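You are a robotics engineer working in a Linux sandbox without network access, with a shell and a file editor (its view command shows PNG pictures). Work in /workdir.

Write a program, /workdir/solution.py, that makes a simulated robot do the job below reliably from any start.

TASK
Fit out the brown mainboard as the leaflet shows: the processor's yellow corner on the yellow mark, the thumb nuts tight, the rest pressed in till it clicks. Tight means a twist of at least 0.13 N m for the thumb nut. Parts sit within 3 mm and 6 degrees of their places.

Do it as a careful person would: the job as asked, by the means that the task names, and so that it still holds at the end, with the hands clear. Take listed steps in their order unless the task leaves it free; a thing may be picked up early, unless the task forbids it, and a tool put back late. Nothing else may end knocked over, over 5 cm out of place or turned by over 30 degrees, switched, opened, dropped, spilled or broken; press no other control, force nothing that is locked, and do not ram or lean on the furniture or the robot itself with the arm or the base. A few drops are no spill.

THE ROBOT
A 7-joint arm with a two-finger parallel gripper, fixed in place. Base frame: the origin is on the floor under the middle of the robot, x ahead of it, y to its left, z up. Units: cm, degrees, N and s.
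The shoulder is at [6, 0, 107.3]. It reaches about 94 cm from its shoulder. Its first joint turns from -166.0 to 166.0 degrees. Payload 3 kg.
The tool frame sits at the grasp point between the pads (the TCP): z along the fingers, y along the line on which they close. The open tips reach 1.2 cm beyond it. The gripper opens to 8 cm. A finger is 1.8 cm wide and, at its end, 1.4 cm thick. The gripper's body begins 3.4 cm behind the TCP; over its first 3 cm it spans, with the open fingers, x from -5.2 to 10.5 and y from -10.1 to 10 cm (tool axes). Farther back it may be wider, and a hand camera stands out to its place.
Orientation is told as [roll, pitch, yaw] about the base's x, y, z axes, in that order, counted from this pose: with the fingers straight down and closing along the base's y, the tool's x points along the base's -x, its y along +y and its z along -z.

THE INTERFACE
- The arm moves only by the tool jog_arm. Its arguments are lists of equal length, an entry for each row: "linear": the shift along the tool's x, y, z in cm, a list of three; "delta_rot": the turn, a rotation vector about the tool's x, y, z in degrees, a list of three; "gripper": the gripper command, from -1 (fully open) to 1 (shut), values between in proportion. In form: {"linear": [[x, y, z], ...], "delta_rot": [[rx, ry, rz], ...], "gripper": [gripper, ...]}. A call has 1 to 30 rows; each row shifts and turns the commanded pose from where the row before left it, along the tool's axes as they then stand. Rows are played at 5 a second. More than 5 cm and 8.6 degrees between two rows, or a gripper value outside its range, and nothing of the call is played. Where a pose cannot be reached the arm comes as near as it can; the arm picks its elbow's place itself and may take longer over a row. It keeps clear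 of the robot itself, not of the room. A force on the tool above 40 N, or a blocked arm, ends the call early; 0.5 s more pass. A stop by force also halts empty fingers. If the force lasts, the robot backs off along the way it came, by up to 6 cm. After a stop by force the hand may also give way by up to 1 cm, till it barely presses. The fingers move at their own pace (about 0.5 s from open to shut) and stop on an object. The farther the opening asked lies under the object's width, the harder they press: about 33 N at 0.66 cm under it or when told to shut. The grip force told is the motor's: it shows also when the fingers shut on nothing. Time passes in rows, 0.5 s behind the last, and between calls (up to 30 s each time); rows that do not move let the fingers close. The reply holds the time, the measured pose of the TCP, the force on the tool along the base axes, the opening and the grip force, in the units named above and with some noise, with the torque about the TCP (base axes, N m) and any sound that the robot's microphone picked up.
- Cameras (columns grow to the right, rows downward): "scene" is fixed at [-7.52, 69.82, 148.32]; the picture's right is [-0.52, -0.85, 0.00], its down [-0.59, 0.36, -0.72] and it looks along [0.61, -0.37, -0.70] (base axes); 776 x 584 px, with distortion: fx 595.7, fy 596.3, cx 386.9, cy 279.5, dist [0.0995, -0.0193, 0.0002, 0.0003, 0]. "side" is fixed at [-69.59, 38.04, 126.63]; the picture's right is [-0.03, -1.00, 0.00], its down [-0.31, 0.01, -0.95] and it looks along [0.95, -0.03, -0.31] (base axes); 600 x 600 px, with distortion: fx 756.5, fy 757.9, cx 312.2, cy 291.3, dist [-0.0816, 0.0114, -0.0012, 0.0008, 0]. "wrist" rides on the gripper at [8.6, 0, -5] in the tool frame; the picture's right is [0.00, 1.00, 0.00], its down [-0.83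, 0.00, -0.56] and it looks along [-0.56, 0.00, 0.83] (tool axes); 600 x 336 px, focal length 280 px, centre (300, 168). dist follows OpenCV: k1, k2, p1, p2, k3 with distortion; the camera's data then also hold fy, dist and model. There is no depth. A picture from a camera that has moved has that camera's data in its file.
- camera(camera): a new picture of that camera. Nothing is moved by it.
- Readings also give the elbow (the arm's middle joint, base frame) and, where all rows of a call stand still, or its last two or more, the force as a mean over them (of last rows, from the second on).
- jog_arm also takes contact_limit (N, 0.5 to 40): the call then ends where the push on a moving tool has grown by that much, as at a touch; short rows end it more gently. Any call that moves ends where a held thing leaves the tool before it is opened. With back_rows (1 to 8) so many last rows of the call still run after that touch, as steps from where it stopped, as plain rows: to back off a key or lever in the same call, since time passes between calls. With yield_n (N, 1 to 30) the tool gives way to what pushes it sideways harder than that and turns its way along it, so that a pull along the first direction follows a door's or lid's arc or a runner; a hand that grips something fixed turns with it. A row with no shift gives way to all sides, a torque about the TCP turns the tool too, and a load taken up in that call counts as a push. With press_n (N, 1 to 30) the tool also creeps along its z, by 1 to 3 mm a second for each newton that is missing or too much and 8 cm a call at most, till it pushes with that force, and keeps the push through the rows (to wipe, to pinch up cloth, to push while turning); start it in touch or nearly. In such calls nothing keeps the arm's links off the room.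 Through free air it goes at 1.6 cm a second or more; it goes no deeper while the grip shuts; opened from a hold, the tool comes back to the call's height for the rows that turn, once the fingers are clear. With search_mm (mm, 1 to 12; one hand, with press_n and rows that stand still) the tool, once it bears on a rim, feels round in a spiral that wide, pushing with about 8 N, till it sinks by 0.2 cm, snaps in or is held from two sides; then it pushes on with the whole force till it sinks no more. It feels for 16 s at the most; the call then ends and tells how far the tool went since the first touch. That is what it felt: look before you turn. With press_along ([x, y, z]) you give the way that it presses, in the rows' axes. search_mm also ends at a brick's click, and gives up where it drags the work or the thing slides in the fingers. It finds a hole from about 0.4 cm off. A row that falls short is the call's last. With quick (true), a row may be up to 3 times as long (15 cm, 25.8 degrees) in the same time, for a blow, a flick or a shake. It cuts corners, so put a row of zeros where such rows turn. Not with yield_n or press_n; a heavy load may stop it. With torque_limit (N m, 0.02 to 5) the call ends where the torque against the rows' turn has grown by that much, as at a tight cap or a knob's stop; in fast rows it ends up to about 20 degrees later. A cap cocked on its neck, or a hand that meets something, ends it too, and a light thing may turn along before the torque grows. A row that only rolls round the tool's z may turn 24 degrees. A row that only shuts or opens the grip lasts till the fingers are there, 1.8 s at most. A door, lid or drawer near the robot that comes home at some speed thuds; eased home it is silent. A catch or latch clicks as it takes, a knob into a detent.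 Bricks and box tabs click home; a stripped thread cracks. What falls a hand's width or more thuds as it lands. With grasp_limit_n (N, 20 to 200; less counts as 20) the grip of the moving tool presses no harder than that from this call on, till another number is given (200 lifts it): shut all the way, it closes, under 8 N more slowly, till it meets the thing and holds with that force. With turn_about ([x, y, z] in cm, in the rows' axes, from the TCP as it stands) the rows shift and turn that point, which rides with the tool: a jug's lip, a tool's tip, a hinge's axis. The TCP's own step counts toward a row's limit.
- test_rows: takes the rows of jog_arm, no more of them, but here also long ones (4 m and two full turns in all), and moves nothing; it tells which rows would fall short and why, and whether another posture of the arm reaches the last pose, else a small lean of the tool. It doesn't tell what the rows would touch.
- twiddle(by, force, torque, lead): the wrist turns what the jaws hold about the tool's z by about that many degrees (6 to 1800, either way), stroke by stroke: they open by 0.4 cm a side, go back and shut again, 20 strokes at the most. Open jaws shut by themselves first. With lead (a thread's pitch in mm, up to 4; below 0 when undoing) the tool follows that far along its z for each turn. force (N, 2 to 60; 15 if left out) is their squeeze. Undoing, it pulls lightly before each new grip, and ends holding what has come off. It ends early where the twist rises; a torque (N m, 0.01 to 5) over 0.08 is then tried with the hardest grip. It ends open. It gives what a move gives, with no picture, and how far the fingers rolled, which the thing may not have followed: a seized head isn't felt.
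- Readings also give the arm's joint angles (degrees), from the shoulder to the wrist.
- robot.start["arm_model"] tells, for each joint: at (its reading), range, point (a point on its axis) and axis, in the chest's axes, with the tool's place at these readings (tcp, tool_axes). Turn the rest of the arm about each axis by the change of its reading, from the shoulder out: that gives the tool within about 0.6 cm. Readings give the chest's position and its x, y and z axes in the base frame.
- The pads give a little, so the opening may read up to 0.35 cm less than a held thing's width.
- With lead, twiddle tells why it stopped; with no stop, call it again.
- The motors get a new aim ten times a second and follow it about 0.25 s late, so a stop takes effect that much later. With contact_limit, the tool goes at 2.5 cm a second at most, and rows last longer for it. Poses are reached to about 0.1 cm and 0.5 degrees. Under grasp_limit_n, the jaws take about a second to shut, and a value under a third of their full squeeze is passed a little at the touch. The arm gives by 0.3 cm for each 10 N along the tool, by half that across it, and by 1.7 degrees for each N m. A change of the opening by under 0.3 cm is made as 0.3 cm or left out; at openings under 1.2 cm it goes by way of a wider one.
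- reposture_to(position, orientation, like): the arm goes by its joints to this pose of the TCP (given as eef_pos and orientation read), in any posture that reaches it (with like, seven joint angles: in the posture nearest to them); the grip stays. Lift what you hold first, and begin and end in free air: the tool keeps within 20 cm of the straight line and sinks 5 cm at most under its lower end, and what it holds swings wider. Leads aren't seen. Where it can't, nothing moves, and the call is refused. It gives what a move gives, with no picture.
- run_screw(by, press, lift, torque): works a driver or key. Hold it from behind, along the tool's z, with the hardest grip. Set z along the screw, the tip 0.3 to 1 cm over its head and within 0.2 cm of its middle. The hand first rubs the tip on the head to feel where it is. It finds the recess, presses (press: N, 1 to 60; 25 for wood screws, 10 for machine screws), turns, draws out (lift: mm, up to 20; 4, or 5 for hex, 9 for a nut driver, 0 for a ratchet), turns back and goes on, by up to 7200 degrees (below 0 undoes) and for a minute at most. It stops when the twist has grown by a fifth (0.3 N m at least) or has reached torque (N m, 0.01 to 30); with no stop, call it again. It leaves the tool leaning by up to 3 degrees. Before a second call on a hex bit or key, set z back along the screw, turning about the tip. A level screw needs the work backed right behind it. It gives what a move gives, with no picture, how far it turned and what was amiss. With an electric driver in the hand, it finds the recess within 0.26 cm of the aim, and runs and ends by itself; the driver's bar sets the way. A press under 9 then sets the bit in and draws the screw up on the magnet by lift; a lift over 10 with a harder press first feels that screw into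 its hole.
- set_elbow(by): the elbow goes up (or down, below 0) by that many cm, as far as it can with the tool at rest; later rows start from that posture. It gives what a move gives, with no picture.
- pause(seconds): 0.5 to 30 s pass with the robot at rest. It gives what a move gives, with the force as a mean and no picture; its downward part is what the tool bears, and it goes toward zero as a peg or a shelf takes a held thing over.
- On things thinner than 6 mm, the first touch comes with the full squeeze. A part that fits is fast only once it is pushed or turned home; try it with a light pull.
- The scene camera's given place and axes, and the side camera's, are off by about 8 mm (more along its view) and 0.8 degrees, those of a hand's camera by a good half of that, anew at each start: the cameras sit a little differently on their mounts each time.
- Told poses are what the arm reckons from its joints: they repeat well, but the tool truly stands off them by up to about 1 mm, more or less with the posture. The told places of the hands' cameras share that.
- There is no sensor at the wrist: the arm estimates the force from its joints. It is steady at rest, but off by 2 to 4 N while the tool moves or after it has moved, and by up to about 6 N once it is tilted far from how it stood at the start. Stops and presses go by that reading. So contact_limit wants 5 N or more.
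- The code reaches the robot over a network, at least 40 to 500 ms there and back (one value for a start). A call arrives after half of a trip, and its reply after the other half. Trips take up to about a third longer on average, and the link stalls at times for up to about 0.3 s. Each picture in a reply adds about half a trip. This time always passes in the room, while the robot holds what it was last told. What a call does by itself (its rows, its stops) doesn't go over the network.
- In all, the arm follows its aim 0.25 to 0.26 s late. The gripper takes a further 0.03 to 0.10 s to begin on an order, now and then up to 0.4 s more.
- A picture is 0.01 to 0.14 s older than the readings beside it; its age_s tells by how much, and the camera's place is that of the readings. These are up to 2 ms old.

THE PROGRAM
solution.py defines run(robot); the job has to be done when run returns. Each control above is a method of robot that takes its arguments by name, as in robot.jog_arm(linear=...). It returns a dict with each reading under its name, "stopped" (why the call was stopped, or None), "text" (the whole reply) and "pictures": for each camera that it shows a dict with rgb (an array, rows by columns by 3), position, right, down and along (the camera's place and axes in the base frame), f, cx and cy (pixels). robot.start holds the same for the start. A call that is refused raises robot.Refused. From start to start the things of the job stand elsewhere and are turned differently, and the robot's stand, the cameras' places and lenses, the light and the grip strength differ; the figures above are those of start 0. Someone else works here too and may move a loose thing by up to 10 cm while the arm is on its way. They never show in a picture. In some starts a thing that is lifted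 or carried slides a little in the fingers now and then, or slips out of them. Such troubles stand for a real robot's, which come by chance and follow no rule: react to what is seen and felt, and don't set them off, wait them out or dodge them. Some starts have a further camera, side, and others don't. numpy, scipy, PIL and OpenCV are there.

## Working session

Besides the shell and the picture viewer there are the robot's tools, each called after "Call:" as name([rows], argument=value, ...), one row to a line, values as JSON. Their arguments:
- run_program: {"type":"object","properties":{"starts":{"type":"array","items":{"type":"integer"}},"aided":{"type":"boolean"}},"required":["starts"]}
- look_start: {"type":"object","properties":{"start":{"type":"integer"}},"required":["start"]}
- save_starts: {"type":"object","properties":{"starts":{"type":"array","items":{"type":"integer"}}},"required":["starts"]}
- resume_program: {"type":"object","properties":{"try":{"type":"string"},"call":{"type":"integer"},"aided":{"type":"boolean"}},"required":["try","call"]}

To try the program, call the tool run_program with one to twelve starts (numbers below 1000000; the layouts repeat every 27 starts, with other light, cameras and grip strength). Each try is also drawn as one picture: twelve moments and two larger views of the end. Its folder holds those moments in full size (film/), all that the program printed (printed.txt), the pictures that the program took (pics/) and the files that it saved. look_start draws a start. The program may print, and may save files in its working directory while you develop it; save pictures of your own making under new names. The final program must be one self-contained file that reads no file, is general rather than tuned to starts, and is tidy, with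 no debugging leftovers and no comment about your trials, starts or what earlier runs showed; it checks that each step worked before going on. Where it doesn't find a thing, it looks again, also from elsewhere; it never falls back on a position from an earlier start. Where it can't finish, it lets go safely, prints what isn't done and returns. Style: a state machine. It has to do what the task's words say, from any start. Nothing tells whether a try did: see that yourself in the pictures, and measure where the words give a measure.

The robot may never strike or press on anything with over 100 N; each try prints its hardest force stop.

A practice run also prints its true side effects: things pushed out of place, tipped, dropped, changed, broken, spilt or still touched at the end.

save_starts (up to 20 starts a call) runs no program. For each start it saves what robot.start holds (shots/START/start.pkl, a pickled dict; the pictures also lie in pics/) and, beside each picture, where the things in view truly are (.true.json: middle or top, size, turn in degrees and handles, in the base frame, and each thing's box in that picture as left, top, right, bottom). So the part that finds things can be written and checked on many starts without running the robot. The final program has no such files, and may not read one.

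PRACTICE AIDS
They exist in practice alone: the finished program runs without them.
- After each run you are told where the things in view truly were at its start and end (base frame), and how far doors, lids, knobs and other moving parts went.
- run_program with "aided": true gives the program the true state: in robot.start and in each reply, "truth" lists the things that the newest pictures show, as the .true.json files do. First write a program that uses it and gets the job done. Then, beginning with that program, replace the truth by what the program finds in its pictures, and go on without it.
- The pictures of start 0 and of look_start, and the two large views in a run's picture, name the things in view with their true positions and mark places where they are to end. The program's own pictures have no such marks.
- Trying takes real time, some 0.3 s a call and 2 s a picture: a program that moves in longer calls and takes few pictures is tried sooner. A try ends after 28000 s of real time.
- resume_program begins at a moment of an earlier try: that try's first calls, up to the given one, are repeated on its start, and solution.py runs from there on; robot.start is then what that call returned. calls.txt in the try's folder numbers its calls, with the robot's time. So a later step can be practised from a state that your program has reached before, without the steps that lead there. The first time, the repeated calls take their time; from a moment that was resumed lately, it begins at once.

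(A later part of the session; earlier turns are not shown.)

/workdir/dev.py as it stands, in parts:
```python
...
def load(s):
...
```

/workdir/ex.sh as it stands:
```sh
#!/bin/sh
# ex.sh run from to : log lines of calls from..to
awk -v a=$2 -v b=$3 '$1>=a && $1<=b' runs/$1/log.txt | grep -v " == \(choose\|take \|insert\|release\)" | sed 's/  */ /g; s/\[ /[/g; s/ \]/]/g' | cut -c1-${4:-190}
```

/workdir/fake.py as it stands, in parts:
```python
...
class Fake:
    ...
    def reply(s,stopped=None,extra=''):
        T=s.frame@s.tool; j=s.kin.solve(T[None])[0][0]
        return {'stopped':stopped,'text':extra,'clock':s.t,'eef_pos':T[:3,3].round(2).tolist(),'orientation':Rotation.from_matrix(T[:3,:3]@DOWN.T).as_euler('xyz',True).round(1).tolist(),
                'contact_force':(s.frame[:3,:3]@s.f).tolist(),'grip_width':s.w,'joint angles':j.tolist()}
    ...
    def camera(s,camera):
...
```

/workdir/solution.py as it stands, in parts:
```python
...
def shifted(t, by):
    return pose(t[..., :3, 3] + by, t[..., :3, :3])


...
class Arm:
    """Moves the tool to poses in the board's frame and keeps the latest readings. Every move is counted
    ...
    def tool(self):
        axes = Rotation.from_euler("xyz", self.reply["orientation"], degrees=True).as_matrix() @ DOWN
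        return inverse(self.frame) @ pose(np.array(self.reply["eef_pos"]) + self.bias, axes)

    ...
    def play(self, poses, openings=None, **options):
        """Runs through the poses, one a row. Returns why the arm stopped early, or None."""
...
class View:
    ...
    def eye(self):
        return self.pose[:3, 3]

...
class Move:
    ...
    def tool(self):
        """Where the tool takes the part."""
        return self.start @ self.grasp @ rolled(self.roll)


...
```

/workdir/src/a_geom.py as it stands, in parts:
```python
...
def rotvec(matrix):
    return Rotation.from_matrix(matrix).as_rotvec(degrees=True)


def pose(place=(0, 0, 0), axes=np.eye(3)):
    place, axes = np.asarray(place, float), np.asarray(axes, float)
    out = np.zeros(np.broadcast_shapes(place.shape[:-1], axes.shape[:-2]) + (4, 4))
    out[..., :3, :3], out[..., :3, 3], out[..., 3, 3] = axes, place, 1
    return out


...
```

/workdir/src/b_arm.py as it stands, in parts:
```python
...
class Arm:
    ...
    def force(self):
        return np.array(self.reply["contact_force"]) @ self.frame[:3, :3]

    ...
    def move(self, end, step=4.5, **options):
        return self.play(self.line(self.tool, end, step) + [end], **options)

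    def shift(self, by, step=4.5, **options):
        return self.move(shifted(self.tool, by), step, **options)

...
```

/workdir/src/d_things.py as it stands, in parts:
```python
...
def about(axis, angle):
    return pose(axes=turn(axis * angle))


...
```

View /workdir/view/m.jpg

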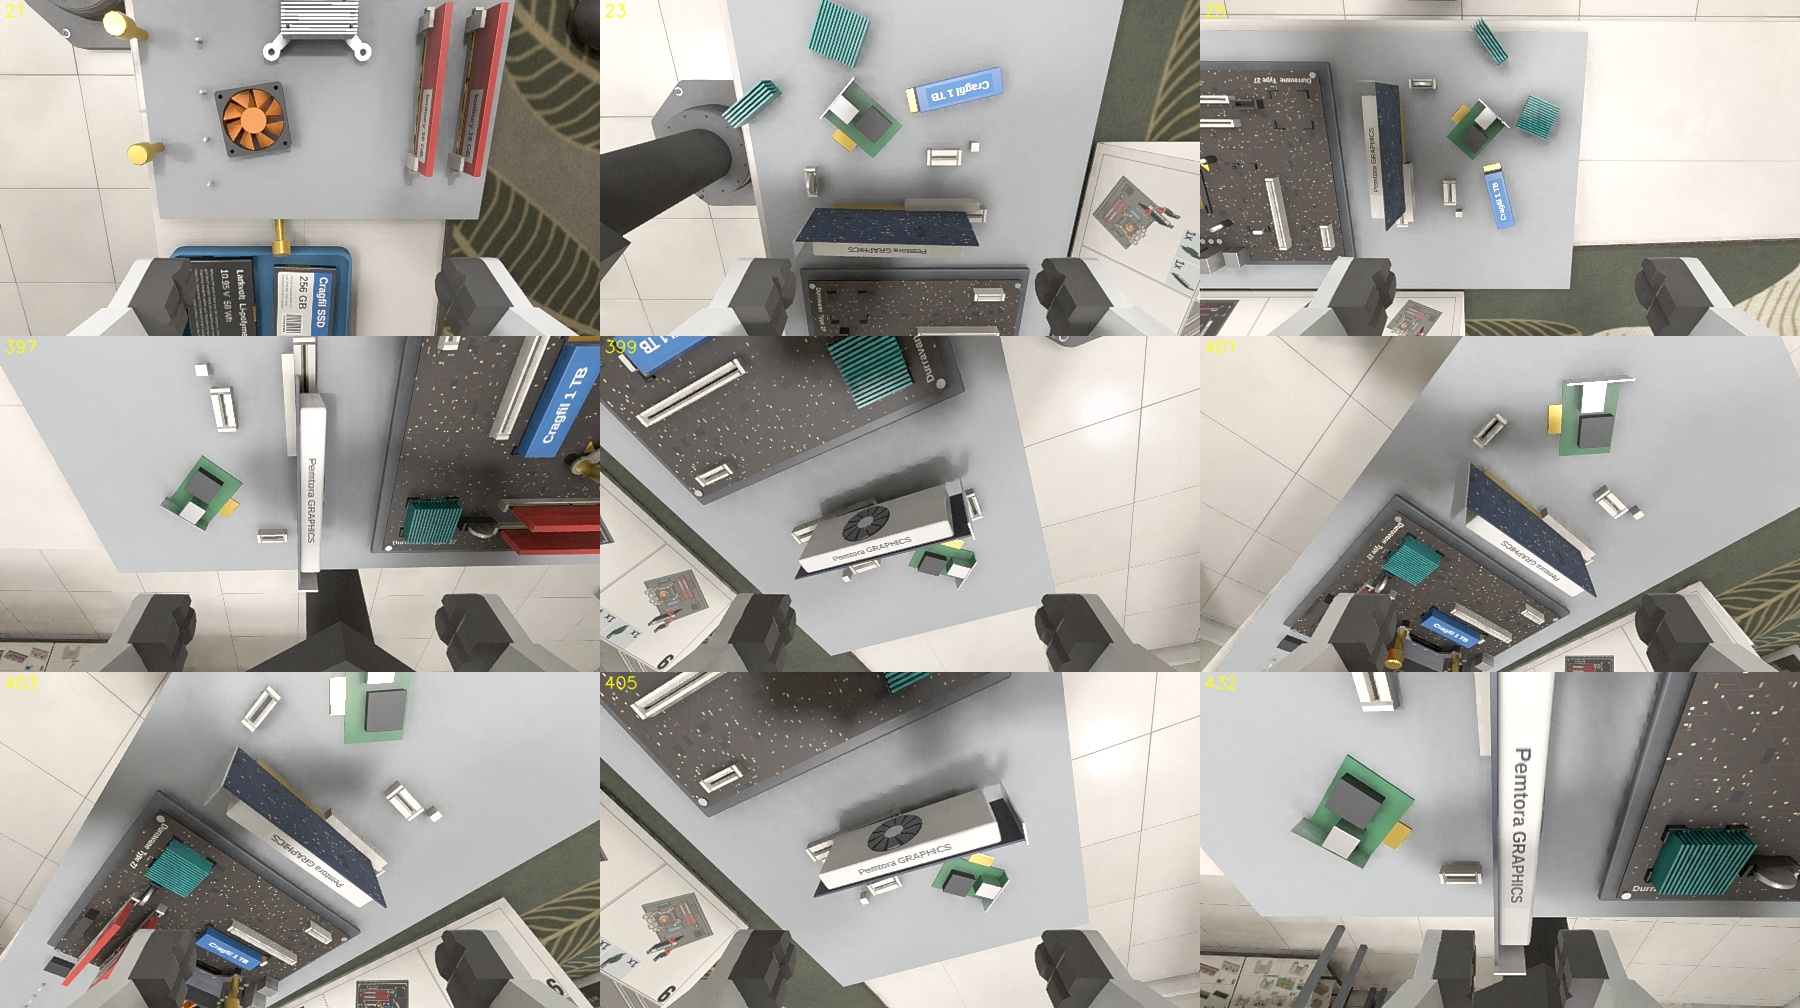

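```bash
cd /workdir; sed -n '376,381p' runs/017_start50/calls.txt | cut -c1-200; cat > x1.py <<'E'

def run(robot):
    import pickle
    S=[]
    arm=Arm.__new__(Arm); arm.robot=robot; arm.reply=robot.start; arm.bias=np.zeros(3); arm.opening=0.0; arm.clicked=False
    arm.frame=np.array(FRAME); arm.mount=np.eye(4); arm.gains=np.ones(3)
    np.set_printoptions(suppress=True,precision=2,linewidth=200)
    def go(by,**k):
        st=arm.play([shifted(arm.tool,np.array(by,float))]*2,**k)
        print(by,'->',arm.tool[:3,3],'F',arm.force,'T',np.array(arm.reply['wrist_torque'])@arm.frame[:3,:3],arm.width,st and st[:60])
    print(arm.tool[:3,3])
    for i in range(4): go([0,0,0.2])
    go([0,0,-0.6])
    for i in range(14): go([0,-0.3,0])
    for i in range(6): go([0,0,0.3])
    robot.camera(camera='wrist')
E
cat > mk.py <<'E'
import sys,pickle,numpy as np
run,call,body=sys.argv[1],int(sys.argv[2]),sys.argv[3]
S=[]
with open(f'runs/{run}/states.pkl','rb') as f:
    while True:
        try: S.append(pickle.load(f))
        except EOFError: break
s=[q for q in S if q['call']<=call][-1]
import glob
src=''.join(open(f).read() for f in sorted(glob.glob('src/[a-z]_*.py')))
L=lambda x: None if x is None else np.asarray(x).tolist()
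R=dict(call=call,frame=L(s['frame']),mount=L(s['mount']),gains=L(s['gains']),board=L(s['board']),opening=s['opening'],parts=[(n,L(p),bool(f),se,bool(d),bool(m)) for n,p,f,se,d,m in s['parts']])
open('solution.py','w').write(src+f"\nRESUME={R!r}\nFRAME=RESUME['frame']\n"+(open(body).read() if body!='-' else ''))
print('state of call',s['call'])
E
python mk.py 017_start50 379 x1.py
```

```text
376 851.9 s jog_arm
377 853.2 s jog_arm
378 854.3 s jog_arm
379 855.5 s jog_arm
380 857.0 s jog_arm
381 858.0 s jog_arm
state of call 372
```

Call:
resume_program(try="017_start50", call=379)

```text
start 50: the program ran to its end; ended at 880 s after 26 calls; force stops 0; side effects: mb gpu is still touched; picture: runs/018_start50/film.png
truly, at the start (base frame, cm): processor middle [56.6, 19.1, 74.4], turned -45.0 degrees; finned cooler middle [65.8, 23.3, 75.0], turned -45.0 degrees; thumb nut middle [72.0, 36.9, 75.3], turned -41.0 degrees; thumb nut middle [64.1, 4.4, 75.3], turned 83.0 degrees; thumb nut middle [57.0, 11.0, 75.3], turned -65.0 degrees; thumb nut middle [78.4, 5.9, 73.6], turned 78.0 degrees; orange fan middle [68.7, 12.7, 74.1], turned -126.0 degrees; memory stick middle [77.6, 24.6, 75.2], turned -45.0 degrees; memory stick middle [80.5, 27.4, 75.2], turned -45.0 degrees; graphics card middle [35.0, 50.4, 76.9], turned 134.0 degrees; network card middle [26.8, 55.1, 74.1], turned -178.0 degrees; blue drive middle [30.5, 62.9, 74.0], turned 148.0 degrees; square heat sink middle [20.7, 59.3, 74.1], turned -158.0 degrees; narrow heat sink middle [19.0, 50.0, 74.4], turned 172.0 degrees; coin cell middle [27.2, 47.7, 74.4], turned -45.0 degrees; brown mainboard middle [50.6, 38.5, 75.7], turned -45.0 degrees
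truly, at the end (base frame, cm): processor middle [54.2, 34.7, 75.5], turned -42.0 degrees; finned cooler middle [54.2, 34.7, 77.3], turned -42.0 degrees; thumb nut middle [59.7, 35.0, 78.1], turned -92.0 degrees; thumb nut middle [54.5, 29.2, 78.1], turned 82.0 degrees; thumb nut middle [53.9, 40.2, 78.1], turned -65.0 degrees; thumb nut middle [48.7, 34.4, 78.1], turned 79.0 degrees; orange fan middle [54.2, 34.7, 79.0], turned -132.0 degrees; memory stick middle [48.3, 29.3, 76.8], turned -42.0 degrees; memory stick middle [46.6, 27.4, 76.8], turned -42.0 degrees; graphics card middle [32.8, 47.5, 77.2], turned 137.0 degrees; network card middle [24.4, 51.7, 74.1], turned -174.0 degrees; blue drive middle [49.2, 40.2, 75.6], turned -42.0 degrees; square heat sink middle [37.7, 36.9, 75.7], turned 138.0 degrees; narrow heat sink middle [58.7, 30.7, 76.0], turned 138.0 degrees; coin cell middle [40.5, 33.5, 76.1], turned -42.0 degrees; brown mainboard middle [49.0, 36.4, 75.7], turned -42.0 degrees
[-19.38  -5.71   2.07]
[0, 0, 0.2] -> [-19.38  -5.7    2.08] F [-1.2   0.64 -4.2 ] T [-0.04  0.02  0.13] 1.66 None
[0, 0, 0.2] -> [-19.42  -5.69   2.12] F [-1.84  3.11 -9.5 ] T [-0.16 -0.04  0.04] 1.66 None
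[0, 0, 0.2] -> [-19.42  -5.65   2.13] F [ -3.4    2.83 -11.8 ] T [-0.29 -0.05  0.05] 1.66 None
[0, 0, 0.2] -> [-19.4   -5.63   2.2 ] F [ -4.03   4.88 -16.1 ] T [-0.28 -0.05  0.06] 1.66 None
[0, 0, -0.6] -> [-19.39  -5.64   2.19] F [-2.19  2.9  -4.3 ] T [-0.13 -0.06  0.03] 1.66 None
[0, -0.3, 0] -> [-19.4   -5.66   2.17] F [-3.67  9.33 -6.  ] T [-0.01 -0.08  0.04] 1.66 None
[0, -0.3, 0] -> [-19.41  -5.68   2.14] F [-3.31 16.9  -8.41] T [ 0.11 -0.11  0.08] 1.66 None
[0, -0.3, 0] -> [-19.41  -5.71   2.11] F [ -4.3   22.84 -10.41] T [ 0.19 -0.13  0.08] 1.66 None
[0, -0.3, 0] -> [-19.35  -6.04   2.09] F [ -2.11  24.04 -11.21] T [0.12 0.23 0.24] 1.66 None
[0, -0.3, 0] -> [-19.28  -6.38   2.09] F [ -1.68  23.05 -12.91] T [0.12 0.09 0.14] 1.66 None
[0, -0.3, 0] -> [-19.25  -6.7    2.11] F [ -0.69  22.62 -13.01] T [0.1  0.13 0.31] 1.66 None
[0, -0.3, 0] -> [-19.16  -6.99   2.11] F [  0.93  20.29 -11.21] T [0.13 0.11 0.43] 1.66 None
[0, -0.3, 0] -> [-19.11  -7.24   2.1 ] F [  0.87  24.46 -10.01] T [ 0.1  -0.01  0.51] 1.66 None
[0, -0.3, 0] -> [-19.04  -7.61   2.11] F [ 4.82 19.93 -9.11] T [-0.01  0.18  0.52] 1.66 None
[0, -0.3, 0] -> [-19.03  -7.81   2.13] F [  5.32  24.53 -10.51] T [-0.04  0.1   0.58] 1.68 None
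[0, -0.3, 0] -> [-18.99  -8.01   2.14] F [  5.6   27.07 -10.61] T [-0.02  0.15  0.5 ] 1.68 None
[0, -0.3, 0] -> [-18.95  -8.25   2.14] F [  6.52  27.85 -10.91] T [0.11 0.2  0.46] 1.68 None
[0, -0.3, 0] -> [-18.9   -8.56   2.19] F [ 9.42 26.5  -9.52] T [-0.02  0.23  0.44] 1.7 None
[0, -0.3, 0] -> [-18.88  -8.83   2.21] F [  7.3   27.92 -10.12] T [0.12 0.21 0.4 ] 1.7 None
[0, 0, 0.3] -> [-18.87  -9.02   2.22] F [  8.08  24.45 -14.51] T [0.06 0.11 0.53] 1.72 None
[0, 0, 0.3] -> [-18.82  -9.21   2.29] F [  7.79  20.92 -19.61] T [-0.04  0.08  0.43] 1.72 None
[0, 0, 0.3] -> [-18.8   -9.29   2.39] F [  9.63  19.64 -23.11] T [-0.08  0.04  0.52] 1.72 None
[0, 0, 0.3] -> [-18.76  -9.49   2.58] F [ 11.18  16.81 -24.31] T [-0.11  0.05  0.33] 1.72 None
[0, 0, 0.3] -> [-18.75  -9.47   2.79] F [ 10.97  16.74 -26.11] T [-0.13  0.19  0.49] 1.72 None
[0, 0, 0.3] -> [-18.75  -9.59   3.02] F [ 10.4   13.34 -28.11] T [0.07 0.18 0.52] 1.72 None
```

```bash
cd /workdir; cat > x1.py <<'E'

def run(robot):
    arm=Arm.__new__(Arm); arm.robot=robot; arm.reply=robot.start; arm.bias=np.zeros(3); arm.opening=0.0; arm.clicked=False
    arm.frame=np.array(FRAME); arm.mount=np.eye(4); arm.gains=np.ones(3)
    np.set_printoptions(suppress=True,precision=1,linewidth=200)
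    t0=arm.tool
    def to(t,tag):
        st=arm.play([t]*2)
        print(tag,'->',arm.tool[:3,3].round(2).tolist(),rotvec(arm.tool[:3,:3]@t0[:3,:3].T),'F',arm.force,'T',(np.array(arm.reply['wrist_torque'])@arm.frame[:3,:3]).round(2).tolist(),arm.width,st and st[:60])
    P=np.array([-20.0,-1,-0.6])
    for a in [3,6,10,14,18,22,26,30,35,30,22,14,7,0,-3,-6,-10,-15,-20,-25,-30,-22,-15,-7,0]:
        to(shifted(pose(P)@about(Y,a)@pose(-P)@t0,Z*0.3),a)
    for z in (0.6,0.9,1.2): to(shifted(t0,Z*z),'up')
    robot.camera(camera='wrist')
E
python mk.py 017_start50 379 x1.py
```

```text
state of call 372
```

Call:
resume_program(try="017_start50", call=379)

```text
start 50: the program ran to its end; ended at 867 s after 29 calls; force stops 4, the hardest at 44 N; side effects: mb gpu is still touched; picture: runs/019_start50/film.png
truly, at the start (base frame, cm): processor middle [56.6, 19.1, 74.4], turned -45.0 degrees; finned cooler middle [65.8, 23.3, 75.0], turned -45.0 degrees; thumb nut middle [72.0, 36.9, 75.3], turned -41.0 degrees; thumb nut middle [64.1, 4.4, 75.3], turned 83.0 degrees; thumb nut middle [57.0, 11.0, 75.3], turned -65.0 degrees; thumb nut middle [78.4, 5.9, 73.6], turned 78.0 degrees; orange fan middle [68.7, 12.7, 74.1], turned -126.0 degrees; memory stick middle [77.6, 24.6, 75.2], turned -45.0 degrees; memory stick middle [80.5, 27.4, 75.2], turned -45.0 degrees; graphics card middle [35.0, 50.4, 76.9], turned 134.0 degrees; network card middle [26.8, 55.1, 74.1], turned -178.0 degrees; blue drive middle [30.5, 62.9, 74.0], turned 148.0 degrees; square heat sink middle [20.7, 59.3, 74.1], turned -158.0 degrees; narrow heat sink middle [19.0, 50.0, 74.4], turned 172.0 degrees; coin cell middle [27.2, 47.7, 74.4], turned -45.0 degrees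; brown mainboard middle [50.6, 38.5, 75.7], turned -45.0 degrees
truly, at the end (base frame, cm): processor middle [55.7, 36.1, 75.5], turned -45.0 degrees; finned cooler middle [55.7, 36.1, 77.3], turned -45.0 degrees; thumb nut middle [61.3, 36.1, 78.1], turned -95.0 degrees; thumb nut middle [55.8, 30.6, 78.1], turned 79.0 degrees; thumb nut middle [50.3, 36.1, 78.1], turned 76.0 degrees; orange fan middle [55.7, 36.1, 79.0], turned -135.0 degrees; memory stick middle [49.6, 31.0, 76.8], turned -45.0 degrees; memory stick middle [47.8, 29.3, 76.8], turned -45.0 degrees; graphics card middle [35.1, 50.0, 77.0], turned 134.0 degrees; network card middle [26.9, 54.6, 74.1], turned -177.0 degrees; blue drive middle [51.1, 41.9, 75.6], turned -45.0 degrees; square heat sink middle [39.4, 39.2, 75.7], turned 135.0 degrees; narrow heat sink middle [60.0, 31.9, 76.0], turned 135.0 degrees; coin cell middle [42.1, 35.7, 76.1], turned -45.0 degrees; brown mainboard middle [50.7, 38.1, 75.7], turned -45.0 degrees; grey work board middle [51.1, 38.5, 73.8], turned -45.0 degrees
w 1 steps farther than a row can; nothing moved
7 -> [-18.88, -5.69, 2.46] [ 0.6 23.   0.6] F [-12.3  -3.8  14.4] T [0.4, -0.67, -0.12] 2.48 refused: row 1 steps farther than a row can; nothing moved
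0 -> [-18.88, -5.69, 2.46] [ 0.6 23.   0.6] F [-12.3  -3.8  14.4] T [0.4, -0.67, -0.12] 2.48 refused: row 1 steps farther than a row can; nothing moved
-3 -> [-18.88, -5.69, 2.46] [ 0.6 23.   0.6] F [-12.3  -3.8  14.4] T [0.4, -0.67, -0.12] 2.48 refused: row 1 steps farther than a row can; nothing moved
-6 -> [-18.88, -5.69, 2.46] [ 0.6 23.   0.6] F [-12.3  -3.8  14.4] T [0.4, -0.67, -0.12] 2.48 refused: row 1 steps farther than a row can; nothing moved
-10 -> [-18.88, -5.69, 2.46] [ 0.6 23.   0.6] F [-12.3  -3.8  14.4] T [0.4, -0.67, -0.12] 2.48 refused: row 1 steps farther than a row can; nothing moved
-15 -> [-18.88, -5.69, 2.46] [ 0.6 23.   0.6] F [-12.3  -3.8  14.4] T [0.4, -0.67, -0.12] 2.48 refused: row 1 steps farther than a row can; nothing moved
-20 -> [-18.88, -5.69, 2.46] [ 0.6 23.   0.6] F [-12.3  -3.8  14.4] T [0.4, -0.67, -0.12] 2.48 refused: row 1 steps farther than a row can; nothing moved
-25 -> [-18.88, -5.69, 2.46] [ 0.6 23.   0.6] F [-12.3  -3.8  14.4] T [0.4, -0.67, -0.12] 2.48 refused: row 1 steps farther than a row can; nothing moved
-30 -> [-18.88, -5.69, 2.46] [ 0.6 23.   0.6] F [-12.3  -3.8  14.4] T [0.4, -0.67, -0.12] 2.48 refused: row 1 steps farther than a row can; nothing moved
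-22 -> [-18.88, -5.69, 2.46] [ 0.6 23.   0.6] F [-12.3  -3.8  14.4] T [0.4, -0.67, -0.12] 2.48 refused: row 1 steps farther than a row can; nothing moved
-15 -> [-18.88, -5.69, 2.46] [ 0.6 23.   0.6] F [-12.3  -3.8  14.4] T [0.4, -0.67, -0.12] 2.48 refused: row 1 steps farther than a row can; nothing moved
-7 -> [-18.88, -5.69, 2.46] [ 0.6 23.   0.6] F [-12.3  -3.8  14.4] T [0.4, -0.67, -0.12] 2.48 refused: row 1 steps farther than a row can; nothing moved
0 -> [-18.88, -5.69, 2.46] [ 0.6 23.   0.6] F [-12.3  -3.8  14.4] T [0.4, -0.67, -0.12] 2.48 refused: row 1 steps farther than a row can; nothing moved
up -> [-18.88, -5.69, 2.46] [ 0.6 23.   0.6] F [-12.3  -3.8  14.4] T [0.4, -0.67, -0.12] 2.48 refused: row 1 steps farther than a row can; nothing moved
up -> [-18.88, -5.69, 2.46] [ 0.6 23.   0.6] F [-12.3  -3.8  14.4] T [0.4, -0.67, -0.12] 2.48 refused: row 1 steps farther than a row can; nothing moved
up -> [-18.88, -5.69, 2.46] [ 0.6 23.   0.6] F [-12.3  -3.8  14.4] T [0.4, -0.67, -0.12] 2.48 refused: row 1 steps farther than a row can; nothing moved
```

```bash
cd /workdir; head -16 runs/019_start50/printed.txt | cut -c1-150; ls runs/019_start50/pics | tail -3
```

```text
3 -> [-19.37, -5.7, 2.1] [-0.3  1.7  0. ] F [-3.4  1.6 -6. ] T [-0.21, -0.59, 0.18] 1.68 None
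6 -> [-19.37, -5.68, 2.19] [ 0.1  5.7 -0.1] F [-10.6   6.2 -10.3] T [-0.21, -0.95, -0.06] 1.78 None
10 -> [-19.33, -5.65, 2.25] [ 0.1 10.2  0. ] F [-18.9   6.4 -13.1] T [-0.12, -1.04, -0.04] 1.96 None
14 -> [-19.27, -5.66, 2.22] [-0.1 14.2  0.2] F [-30.3   9.7  -8.6] T [-0.1, -0.89, -0.07] 2.1 None
18 -> [-19.08, -5.83, 2.14] [ 0.1 16.3  0.2] F [-3.5 -0.4  0.7] T [-0.01, -0.67, -0.16] 2.18 stopped in row 2: the force on the tool passed its limit 
22 -> [-19.03, -5.84, 2.01] [-0.1 21.8  0.6] F [-16.8  -0.4   2.1] T [-0.02, -1.03, -0.11] 2.42 None
26 -> [-19.01, -5.8, 2.15] [ 0.9 22.6  0.8] F [-2.5  0.9  1.4] T [-0.02, -0.88, -0.15] 2.48 stopped in row 2: the force on the tool passed its limit a
30 -> [-18.92, -5.72, 2.39] [ 1.1 23.9  0.5] F [-3.5 -4.2  4.6] T [0.1, -1.13, -0.14] 2.52 stopped in row 2: the force on the tool passed its limit at
35 -> [-18.92, -5.72, 2.39] [ 1.1 23.9  0.5] F [-3.5 -4.2  4.6] T [0.1, -1.13, -0.14] 2.52 refused: row 1 steps farther than a row can; nothing moved
30 -> [-18.87, -5.67, 2.52] [ 0.8 24.8  1.1] F [-0.6 -0.1 -3.6] T [-0.02, -1.0, -0.45] 2.6 stopped in row 2: the force on the tool passed its limit at
22 -> [-18.88, -5.69, 2.46] [ 0.6 23.   0.6] F [-12.3  -3.8  14.4] T [0.4, -0.67, -0.12] 2.48 None
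14 -> [-18.88, -5.69, 2.46] [ 0.6 23.   0.6] F [-12.3  -3.8  14.4] T [0.4, -0.67, -0.12] 2.48 refused: row 1 steps farther than a row can; nothing mov
7 -> [-18.88, -5.69, 2.46] [ 0.6 23.   0.6] F [-12.3  -3.8  14.4] T [0.4, -0.67, -0.12] 2.48 refused: row 1 steps farther than a row can; nothing move
0 -> [-18.88, -5.69, 2.46] [ 0.6 23.   0.6] F [-12.3  -3.8  14.4] T [0.4, -0.67, -0.12] 2.48 refused: row 1 steps farther than a row can; nothing move
-3 -> [-18.88, -5.69, 2.46] [ 0.6 23.   0.6] F [-12.3  -3.8  14.4] T [0.4, -0.67, -0.12] 2.48 refused: row 1 steps farther than a row can; nothing mov
-6 -> [-18.88, -5.69, 2.46] [ 0.6 23.   0.6] F [-12.3  -3.8  14.4] T [0.4, -0.67, -0.12] 2.48 refused: row 1 steps farther than a row can; nothing mov
458_wrist.json
458_wrist.png
```

```bash
cd /workdir; cat > x1.py <<'E'

def run(robot):
    arm=Arm.__new__(Arm); arm.robot=robot; arm.reply=robot.start; arm.bias=np.zeros(3); arm.opening=0.0; arm.clicked=False
    arm.frame=np.array(FRAME); arm.mount=np.eye(4); arm.gains=np.ones(3)
    np.set_printoptions(suppress=True,precision=1,linewidth=200)
    t0=arm.tool
    def to(t,tag):
        st=arm.move(t)
        print(tag,arm.tool[:3,3].round(2).tolist(),rotvec(arm.tool[:3,:3]@t0[:3,:3].T),'F',arm.force,arm.width,st and st[:20])
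    P=np.array([-20.0,-1,-0.6])
    for a in [-3,-6,-10,-15,-20,-25,-12,0]:
        to(shifted(pose(P)@about(Y,a)@pose(-P)@t0,Z*0.2),a)
    for a in [-4,-8,-13,-18,-24,-30,-15,0]:
        to(shifted(pose(P)@about(Z,a)@pose(-P)@t0,Z*0.2),a)
    for z in (0.6,0.9): to(shifted(t0,Z*z),'up')
    robot.camera(camera='wrist')
E
python mk.py 017_start50 379 x1.py
```

```text
state of call 372
```

Call:
resume_program(try="017_start50", call=379)

```text
start 50: the program ran to its end; ended at 875 s after 19 calls; force stops 5, the hardest at 50 N; side effects: mb gpu is still touched; picture: runs/020_start50/film.png
truly, at the start (base frame, cm): processor middle [56.6, 19.1, 74.4], turned -45.0 degrees; finned cooler middle [65.8, 23.3, 75.0], turned -45.0 degrees; thumb nut middle [72.0, 36.9, 75.3], turned -41.0 degrees; thumb nut middle [64.1, 4.4, 75.3], turned 83.0 degrees; thumb nut middle [57.0, 11.0, 75.3], turned -65.0 degrees; thumb nut middle [78.4, 5.9, 73.6], turned 78.0 degrees; orange fan middle [68.7, 12.7, 74.1], turned -126.0 degrees; memory stick middle [77.6, 24.6, 75.2], turned -45.0 degrees; memory stick middle [80.5, 27.4, 75.2], turned -45.0 degrees; graphics card middle [35.0, 50.4, 76.9], turned 134.0 degrees; network card middle [26.8, 55.1, 74.1], turned -178.0 degrees; blue drive middle [30.5, 62.9, 74.0], turned 148.0 degrees; square heat sink middle [20.7, 59.3, 74.1], turned -158.0 degrees; narrow heat sink middle [19.0, 50.0, 74.4], turned 172.0 degrees; coin cell middle [27.2, 47.7, 74.4], turned -45.0 degrees; brown mainboard middle [50.6, 38.5, 75.7], turned -45.0 degrees
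truly, at the end (base frame, cm): processor middle [55.6, 36.4, 75.5], turned -45.0 degrees; finned cooler middle [55.6, 36.4, 77.3], turned -46.0 degrees; thumb nut middle [61.2, 36.4, 78.1], turned -96.0 degrees; thumb nut middle [55.6, 30.9, 78.1], turned 78.0 degrees; thumb nut middle [50.1, 36.5, 78.1], turned 76.0 degrees; orange fan middle [55.6, 36.4, 79.0], turned -135.0 degrees; memory stick middle [49.4, 31.4, 76.8], turned -45.0 degrees; memory stick middle [47.6, 29.6, 76.8], turned -45.0 degrees; graphics card middle [35.0, 50.5, 77.0], turned 133.0 degrees; network card middle [26.8, 55.1, 74.1], turned -178.0 degrees; blue drive middle [51.0, 42.3, 75.6], turned -46.0 degrees; square heat sink middle [39.3, 39.7, 75.7], turned 135.0 degrees; narrow heat sink middle [59.8, 32.1, 76.0], turned 134.0 degrees; coin cell middle [41.9, 36.1, 76.1], turned -46.0 degrees; brown mainboard middle [50.6, 38.4, 75.7], turned -45.0 degrees; grey work board middle [50.9, 38.9, 73.8], turned -45.0 degrees
-3 [-19.39, -5.7, 2.07] [-0.  -1.8  0.1] F [ 2.8 -1.3 -2.6] 1.68 None
-6 [-19.46, -5.66, 2.17] [-0.3 -6.1 -0.3] F [ 5.   0.6 -9.8] 1.8 None
-10 [-19.49, -5.63, 2.22] [-0.2 -9.6 -0.1] F [ 10.7   2.  -10.5] 1.92 None
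-15 [-19.54, -5.61, 2.17] [  0.1 -15.4  -0.2] F [ 20.1   5.5 -11.7] 2.14 None
-20 [-19.52, -5.6, 2.11] [  0.1 -17.8  -0.4] F [ 1.  -3.1  2.4] 2.26 stopped in row 2: th
-25 [-19.62, -5.6, 1.96] [ -0.2 -24.7  -0.5] F [19.7  3.4 -5.5] 2.56 None
-12 [-19.55, -5.6, 2.24] [ -0.1 -13.4  -0.2] F [27.4  6.8 -5.9] 2.08 None
0 [-19.47, -5.59, 2.45] [-0.  -0.6 -0.2] F [27.9  6.7 -5.1] 1.66 None
-4 [-19.49, -5.59, 2.42] [ 0.3 -0.5 -2.7] F [33.3  8.5 -1.8] 1.72 None
-8 [-19.44, -5.57, 2.37] [ 0.1 -0.1 -4.8] F [3.5 1.1 0.2] 1.8 stopped in row 2: th
-13 [-19.47, -5.44, 2.34] [  0.4  -0.6 -12.7] F [23.5  2.6  1.5] 2.06 None
-18 [-19.44, -5.39, 2.3] [  0.2  -0.5 -15.8] F [ 5.6 -1.1  1.1] 2.2 stopped in row 2: th
-24 [-19.46, -5.31, 2.24] [ -0.1  -0.7 -22.2] F [ 6.1 -1.   0.6] 2.48 stopped in row 3: th
-30 [-19.47, -5.2, 2.24] [ -0.2  -0.7 -25.9] F [ 5.  -1.9  1.3] 2.68 stopped in row 3: th
-15 [-19.5, -5.41, 2.25] [ -0.2  -0.9 -16.4] F [28.9  1.3  1.9] 2.22 None
0 [-19.5, -5.71, 2.23] [ 0.2 -0.2 -0.4] F [24.6  2.8 -0.3] 1.66 None
up [-19.49, -5.68, 2.26] [-0.2  0.1 -0.3] F [ 20.5   6.5 -11. ] 1.66 None
up [-19.47, -5.63, 2.33] [-0.8  0.2 -0.2] F [ 15.3  13.6 -24.6] 1.66 None
```

```bash
cd /workdir; cat > x1.py <<'E'

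def run(robot):
    arm=Arm.__new__(Arm); arm.robot=robot; arm.reply=robot.start; arm.bias=np.zeros(3); arm.opening=0.0; arm.clicked=False
    arm.frame=np.array(FRAME); arm.mount=np.eye(4); arm.gains=np.ones(3)
    np.set_printoptions(suppress=True,precision=1,linewidth=200)
    t0=arm.tool
    def show(tag,st): print(tag,arm.tool[:3,3].round(2).tolist(),'F',arm.force,arm.width,st and st[:20])
    for i in range(7):
        st=arm.shift(Z*0.3); show('up',st)
        if arm.force[2]<-24: break
    top=arm.tool[2,3]+0.022*-arm.force[2]
    for i in range(9):
        st=arm.shift(-Z*0.3); show('down',st)
        if arm.force[2]>20: break
    bot=arm.tool[2,3]-0.022*arm.force[2]
    print(top,bot)
    for k in range(8):
        t=arm.tool.copy(); t[:3,:3]=t0[:3,:3]; t[1,3]-=0.2
        zs=([ (top+bot)/2, top,top,(top+bot)/2,bot,bot]*5)[:28]+[(top+bot)/2]*2
        st=arm.play([pose([t[0,3],t[1,3],z],t[:3,:3]) for z in zs]); show('rock',st)
    robot.camera(camera='wrist')
E
python mk.py 017_start50 379 x1.py
```

```text
state of call 372
```

Call:
resume_program(try="017_start50", call=379)

```text
start 50: the program ran to its end; ended at 919 s after 20 calls; force stops 0; side effects: mb gpu is still touched; picture: runs/021_start50/film.png
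truly, at the start (base frame, cm): processor middle [56.6, 19.1, 74.4], turned -45.0 degrees; finned cooler middle [65.8, 23.3, 75.0], turned -45.0 degrees; thumb nut middle [72.0, 36.9, 75.3], turned -41.0 degrees; thumb nut middle [64.1, 4.4, 75.3], turned 83.0 degrees; thumb nut middle [57.0, 11.0, 75.3], turned -65.0 degrees; thumb nut middle [78.4, 5.9, 73.6], turned 78.0 degrees; orange fan middle [68.7, 12.7, 74.1], turned -126.0 degrees; memory stick middle [77.6, 24.6, 75.2], turned -45.0 degrees; memory stick middle [80.5, 27.4, 75.2], turned -45.0 degrees; graphics card middle [35.0, 50.4, 76.9], turned 134.0 degrees; network card middle [26.8, 55.1, 74.1], turned -178.0 degrees; blue drive middle [30.5, 62.9, 74.0], turned 148.0 degrees; square heat sink middle [20.7, 59.3, 74.1], turned -158.0 degrees; narrow heat sink middle [19.0, 50.0, 74.4], turned 172.0 degrees; coin cell middle [27.2, 47.7, 74.4], turned -45.0 degrees; brown mainboard middle [50.6, 38.5, 75.7], turned -45.0 degrees
truly, at the end (base frame, cm): processor middle [55.2, 35.8, 75.5], turned -44.0 degrees; finned cooler middle [55.2, 35.8, 77.3], turned -44.0 degrees; thumb nut middle [60.7, 35.9, 78.1], turned -94.0 degrees; thumb nut middle [55.3, 30.3, 78.1], turned 80.0 degrees; thumb nut middle [49.7, 35.7, 78.1], turned 77.0 degrees; orange fan middle [55.2, 35.8, 79.0], turned -134.0 degrees; memory stick middle [49.1, 30.6, 76.8], turned -44.0 degrees; memory stick middle [47.3, 28.8, 76.8], turned -44.0 degrees; graphics card middle [34.2, 49.3, 77.1], turned 135.0 degrees; network card middle [26.0, 53.8, 74.1], turned -177.0 degrees; blue drive middle [50.5, 41.5, 75.6], turned -44.0 degrees; square heat sink middle [38.8, 38.7, 75.7], turned 136.0 degrees; narrow heat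 sink middle [59.5, 31.6, 76.0], turned 136.0 degrees; coin cell middle [41.5, 35.2, 76.1], turned -44.0 degrees; grey work board middle [50.5, 38.2, 73.8], turned -44.0 degrees; brown mainboard middle [50.1, 37.7, 75.7], turned -44.0 degrees
up [-19.38, -5.7, 2.09] F [-1.9  2.3 -5.9] 1.66 None
up [-19.42, -5.67, 2.14] F [ -5.    3.3 -14.1] 1.66 None
up [-19.42, -5.64, 2.18] F [ -5.6   5.4 -18. ] 1.66 None
up [-19.39, -5.6, 2.31] F [ -6.2  10.9 -24.1] 1.66 None
down [-19.4, -5.59, 2.32] F [ -5.2   8.1 -17.7] 1.66 None
down [-19.39, -5.6, 2.32] F [ -4.2   5.2 -10.6] 1.66 None
down [-19.4, -5.62, 2.3] F [-3.4  2.1 -3.7] 1.66 None
down [-19.39, -5.64, 2.26] F [-2.3 -0.7  3.5] 1.66 None
down [-19.44, -5.67, 2.22] F [ 1.1 -7.  11.6] 1.66 None
down [-19.44, -5.7, 2.17] F [ 2.1 -9.3 15.9] 1.66 None
down [-19.4, -5.73, 2.07] F [  3.  -11.7  23.1] 1.66 None
2.839473998773253 1.5609835883993104
rock [-19.4, -5.72, 2.01] F [ 0.5  0.2 14.4] 1.66 None
rock [-19.41, -5.74, 1.96] F [-0.8  4.8  8.7] 1.68 None
rock [-19.42, -5.79, 1.94] F [-3.  11.7 -0. ] 1.66 None
rock [-19.36, -6.16, 1.97] F [-2.2  9.4 -2.8] 1.66 None
rock [-19.28, -6.45, 2.01] F [ 0.9  8.  -6.6] 1.66 None
rock [-19.24, -6.67, 2.09] F [ 2.1  6.3 -7.1] 1.66 None
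rock [-19.18, -6.88, 2.21] F [ 3.3  6.2 -8.2] 1.66 None
rock [-19.16, -7.05, 2.28] F [ 4.8  5.5 -6.9] 1.68 None
```

```bash
cd /workdir; for d in runs/015_* runs/016_* runs/017_*; do echo "$d: $(grep -a 'hover \[.*UNSURE' $d/log.txt | awk '{print $1}' | while read c; do grep -a "^$c .*== search" $d/log.txt | awk '{printf "%s%s@%s ",$5,$6,$1}'; done) | drops: $(grep -a '== dropped' $d/log.txt | awk '{printf "%s%s@%s ",$5,$6,$1}')"; done; sh ex.sh 017_start50 88 104 170
```

```text
runs/015_start0:  | drops: 
runs/015_start12:  | drops: 
runs/015_start14: orangefan@283  | drops: 
runs/015_start3:  | drops: 
runs/015_start5:  | drops: 
runs/015_start9: bluedrive@138  | drops: 
runs/016_start27:  | drops: 
runs/016_start28: narrowheat@71 narrowheat@84 narrowheat@97 narrowheat@110 narrowheat@123 narrowheat@136 narrowheat@149  | drops: 
runs/016_start29:  | drops: 
runs/016_start34:  | drops: squareheat@60 memorystick@369 
runs/016_start39:  | drops: orangefan@295 
runs/016_start40: networkcard@414  | drops: 
runs/016_start42: thumbnut@273  | drops: thumbnut@260 
runs/016_start44:  | drops: 
runs/016_start45: orangefan@260  | drops: 
runs/016_start49:  | drops: 
runs/016_start51:  | drops: finnedcooler@183 
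runs/016_start53:  | drops: 
runs/017_start31:  | drops: 
runs/017_start33:  | drops: 
runs/017_start35:  | drops: processor@36 
runs/017_start37:  | drops: 
runs/017_start38:  | drops: thumbnut@201 
runs/017_start43:  | drops: 
runs/017_start46:  | drops: 
runs/017_start47: narrowheat@107  | drops: processor@36 memorystick@437 memorystick@457 
runs/017_start48:  | drops: 
runs/017_start50: coincell@90  | drops: graphicscard@395 
runs/017_start52:  | drops: 
runs/017_start72:  | drops: 
88 t173 plan coin cell cost 2.1 roll 0 w 0.3 at [-0.91 0. -1.19] lean 7 yaw 89 -> seat [-4.4 -7.8 1.] lean 7 yaw 90
88 t173 == approach coin cell
90 t178 #27 hover [sup 0.67 col 0.00 m 0.71 flat UNSURE at [-22.9 -10.1 -0.6] up [-0. -0. 1.]] d [0.1 -0.15 -0.]r[-0. -0. 2.3]
90 t178 == search coin cell
97 t192 #28 sight [sup 0.76 col 0.71 m 1.69 flat at [-22.9 -9.9 -0.6] up [-0. -0. 1.]] coin cell
101 t200 #29 sight [sup 0.70 col 0.66 m 1.66 flat at [-22.9 -9.9 -0.6] up [-0. -0. 1.]] coin cell
101 t200 plan coin cell cost 4.1 roll 0 w 0.3 at [-0.66 0. -1.6] lean 22 yaw 91 -> seat [-4.4 -7.8 1.] lean 23 yaw 90
101 t200 == approach coin cell
103 t205 #30 hover [sup 0.77 col 0.46 m 1.23 flat at [-23. -10. -0.6] up [-0. 0. 1.]] d [-0.15 -0.04 0.]r[0. 0. 0.9]
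103 t205 hover2 [sup 0.69 col 0.68 m 1.67 flat at [-22.9 -9.9 -0.6] up [-0. 0. 1.]] d [-0.02 0.02 0.01]r[0. 0. 0.2]
```

```bash
cd /workdir; grep -a "plan memory" runs/01[567]_*/log.txt | sed 's/runs.01._start//; s/.log.txt//; s/plan memory stick//; s/  */ /g' | cut -c1-140 | awk -F: '{ if (n[$1]++<2) print }'
```

```text
12:297 t872 cost 0.3 roll 0 w 0.6 at [-0. 0. 0.98] lean 0 yaw 90 -> seat [ 4.3 -6. 1.8] lean 0 yaw 89
12:318 t910 cost 1.2 roll 0 w 0.6 at [-0.15 0. 1.66] lean 7 yaw 90 -> seat [ 4.3 -8.5 1.8] lean 8 yaw 89
14:315 t815 cost 0.3 roll 0 w 0.6 at [-0. 0. 0.98] lean 0 yaw 90 -> seat [ 4.4 -5.9 1.8] lean 0 yaw 90
14:339 t852 cost 1.0 roll 0 w 0.6 at [-0. 0. 1.22] lean 0 yaw 90 -> seat [ 4.4 -8.4 1.8] lean 0 yaw 90
3:297 t791 cost 0.2 roll 0 w 0.6 at [-0. 0. 0.98] lean 0 yaw 90 -> seat [ 4.3 -8.3 1.8] lean 0 yaw 89
3:317 t824 cost 0.3 roll 0 w 0.6 at [-0. 0. 1.46] lean 0 yaw 90 -> seat [ 4.4 -5.8 1.8] lean 0 yaw 89
5:303 t771 cost 0.3 roll 0 w 0.6 at [-0. 0. 0.98] lean 0 yaw 90 -> seat [ 4.4 -5.9 1.8] lean 0 yaw 90
5:324 t804 cost 1.4 roll 0 w 0.6 at [-0.11 0. 1.3 ] lean 8 yaw 90 -> seat [ 4.3 -8.4 1.8] lean 8 yaw 90
9:345 t984 cost 0.3 roll 0 w 0.6 at [-0. 0. 0.98] lean 0 yaw 90 -> seat [ 4.2 -5.8 1.8] lean 0 yaw 90
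9:368 t1026 cost 2.4 roll 0 w 0.6 at [-2.46 0. 1.3 ] lean 7 yaw 90 -> seat [ 4.2 -8.3 1.8] lean 7 yaw 90
29:327 t815 cost 0.5 roll 0 w 0.6 at [0.06 0. 0.94] lean 7 yaw 90 -> seat [ 4.2 -5.8 1.8] lean 7 yaw 90
29:348 t848 cost 1.7 roll 0 w 0.6 at [0.15 0. 1.66] lean 7 yaw 90 -> seat [ 4.2 -8.3 1.8] lean 7 yaw 90
34:361 t833 cost 2.7 roll 0 w 0.6 at [-2.87 0. 1.43] lean 22 yaw 90 -> seat [ 4.2 -8.3 1.8] lean 23 yaw 90
34:380 t874 cost 2.6 roll 0 w 0.6 at [-2.87 0. 1.43] lean 23 yaw 90 -> seat [ 4.2 -8.3 1.8] lean 23 yaw 90
39:327 t825 cost 0.5 roll 0 w 0.6 at [-0. 0. 1.7] lean 0 yaw 90 -> seat [ 4.2 -5.8 1.8] lean 0 yaw 90
39:349 t861 cost 1.9 roll 0 w 0.6 at [-0.15 0. 1.66] lean 8 yaw 90 -> seat [ 4.2 -8.3 1.8] lean 8 yaw 90
40:325 t748 cost 0.4 roll 0 w 0.6 at [-0.09 0. 1.18] lean 8 yaw 90 -> seat [ 4.2 -8.3 1.8] lean 8 yaw 90
40:346 t780 cost 4.2 roll 0 w 0.6 at [-4.21 0. 1.67] lean 23 yaw 90 -> seat [ 4.2 -5.8 1.8] lean 23 yaw 90
42:341 t799 cost 0.5 roll 0 w 0.6 at [-0. 0. 1.7] lean 0 yaw 90 -> seat [ 4.2 -5.8 1.8] lean 0 yaw 90
42:362 t829 cost 2.2 roll 0 w 0.6 at [-0.15 0. 1.66] lean 8 yaw 90 -> seat [ 4.2 -8.3 1.8] lean 8 yaw 90
49:332 t808 cost 0.5 roll 0 w 0.6 at [-0. 0. 1.7] lean 0 yaw 90 -> seat [ 4.2 -5.8 1.8] lean 0 yaw 90
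49:355 t842 cost 1.9 roll 0 w 0.6 at [-0.15 0. 1.66] lean 8 yaw 90 -> seat [ 4.2 -8.3 1.8] lean 8 yaw 90
51:457 t1046 cost 2.6 roll 0 w 0.6 at [-1.71 0. 1.63] lean 23 yaw 90 -> seat [ 4.2 -8.3 1.8] lean 23 yaw 90
51:480 t1082 cost 8.3 roll 7 w 0.6 at [-4.67 0. 1.92] lean 31 yaw 92 -> seat [ 4.2 -5.8 1.8] lean 30 yaw 90
53:305 t728 cost 0.3 roll 0 w 0.6 at [-0. 0. 0.98] lean 0 yaw 90 -> seat [ 4.2 -5.8 1.8] lean 0 yaw 90
53:329 t762 cost 1.5 roll 0 w 0.6 at [-0.15 0. 1.66] lean 7 yaw 90 -> seat [ 4.2 -8.3 1.8] lean 8 yaw 90
31:317 t771 cost 0.5 roll 0 w 0.6 at [0.06 0. 0.94] lean 7 yaw 90 -> seat [ 4.2 -5.8 1.8] lean 7 yaw 90
31:341 t811 cost 1.1 roll 0 w 0.6 at [-0. 0. 1.7] lean 0 yaw 90 -> seat [ 4.2 -8.3 1.8] lean 0 yaw 90
33:309 t799 cost 0.5 roll 0 w 0.6 at [-0. 0. 1.7] lean 1 yaw 90 -> seat [ 4.2 -5.8 1.8] lean 0 yaw 90
33:332 t838 cost 1.8 roll 0 w 0.6 at [-0.15 0. 1.66] lean 7 yaw 90 -> seat [ 4.2 -8.3 1.8] lean 8 yaw 90
35:338 t791 cost 0.5 roll 0 w 0.6 at [0.06 0. 0.94] lean 7 yaw 90 -> seat [ 4.2 -5.8 1.8] lean 7 yaw 90
35:361 t827 cost 1.6 roll 0 w 0.6 at [0.15 0. 1.66] lean 7 yaw 90 -> seat [ 4.2 -8.3 1.8] lean 7 yaw 90
37:340 t825 cost 0.2 roll 0 w 0.6 at [-0. 0. 0.98] lean 0 yaw 90 -> seat [ 4.2 -5.8 1.8] lean 0 yaw 90
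37:364 t863 cost 1.3 roll 0 w 0.6 at [-0. 0. 1.7] lean 0 yaw 90 -> seat [ 4.2 -8.3 1.8] lean 0 yaw 90
38:345 t809 cost 0.2 roll 0 w 0.6 at [-0. 0. 0.98] lean 0 yaw 90 -> seat [ 4.2 -5.8 1.8] lean 0 yaw 90
38:367 t844 cost 1.5 roll 0 w 0.6 at [-0.15 0. 1.66] lean 7 yaw 90 -> seat [ 4.2 -8.3 1.8] lean 8 yaw 90
46:307 t759 cost 0.3 roll 0 w 0.6 at [-0. 0. 0.98] lean 0 yaw 90 -> seat [ 4.2 -5.8 1.8] lean 0 yaw 90
46:329 t795 cost 2.5 roll 0 w 0.6 at [-1.52 0. 1.65] lean 15 yaw 90 -> seat [ 4.2 -8.3 1.8] lean 15 yaw 90
47:368 t933 cost 5.0 roll 0 w 0.6 at [-4.49 0. 1.61] lean 30 yaw 90 -> seat [ 4.2 -8.3 1.8] lean 30 yaw 90
47:448 t1090 cost 5.1 roll 0 w 0.6 at [-4.49 0. 1.61] lean 32 yaw 90 -> seat [ 4.2 -5.8 1.8] lean 30 yaw 90
48:328 t776 cost 0.4 roll 0 w 0.6 at [-0.11 0. 1.3 ] lean 8 yaw 90 -> seat [ 4.2 -8.3 1.8] lean 8 yaw 90
48:350 t810 cost 4.3 roll 0 w 0.6 at [-4.21 0. 1.67] lean 23 yaw 90 -> seat [ 4.2 -5.8 1.8] lean 23 yaw 90
50:328 t773 cost 0.3 roll 0 w 0.6 at [-0. 0. 0.98] lean 0 yaw 90 -> seat [ 4.2 -5.8 1.8] lean 0 yaw 90
50:352 t808 cost 1.2 roll 0 w 0.6 at [-0.15 0. 1.66] lean 8 yaw 90 -> seat [ 4.2 -8.3 1.8] lean 8 yaw 90
52:314 t847 cost 2.7 roll 0 w 0.6 at [-2.87 0. 1.43] lean 23 yaw 90 -> seat [ 4.2 -8.3 1.8] lean 23 yaw 90
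52:340 t894 cost 8.6 roll 7 w 0.6 at [-4.61 0. 1.82] lean 31 yaw 92 -> seat [ 4.2 -5.8 1.8] lean 30 yaw 90
72:325 t872 cost 2.5 roll 0 w 0.6 at [-2.87 0. 1.43] lean 23 yaw 90 -> seat [ 4.4 -8.3 1.8] lean 23 yaw 90
72:351 t918 cost 8.3 roll 0 w 0.6 at [-6.08 0. 2.15] lean 30 yaw 90 -> seat [ 4.4 -5.8 1.8] lean 30 yaw 90
```

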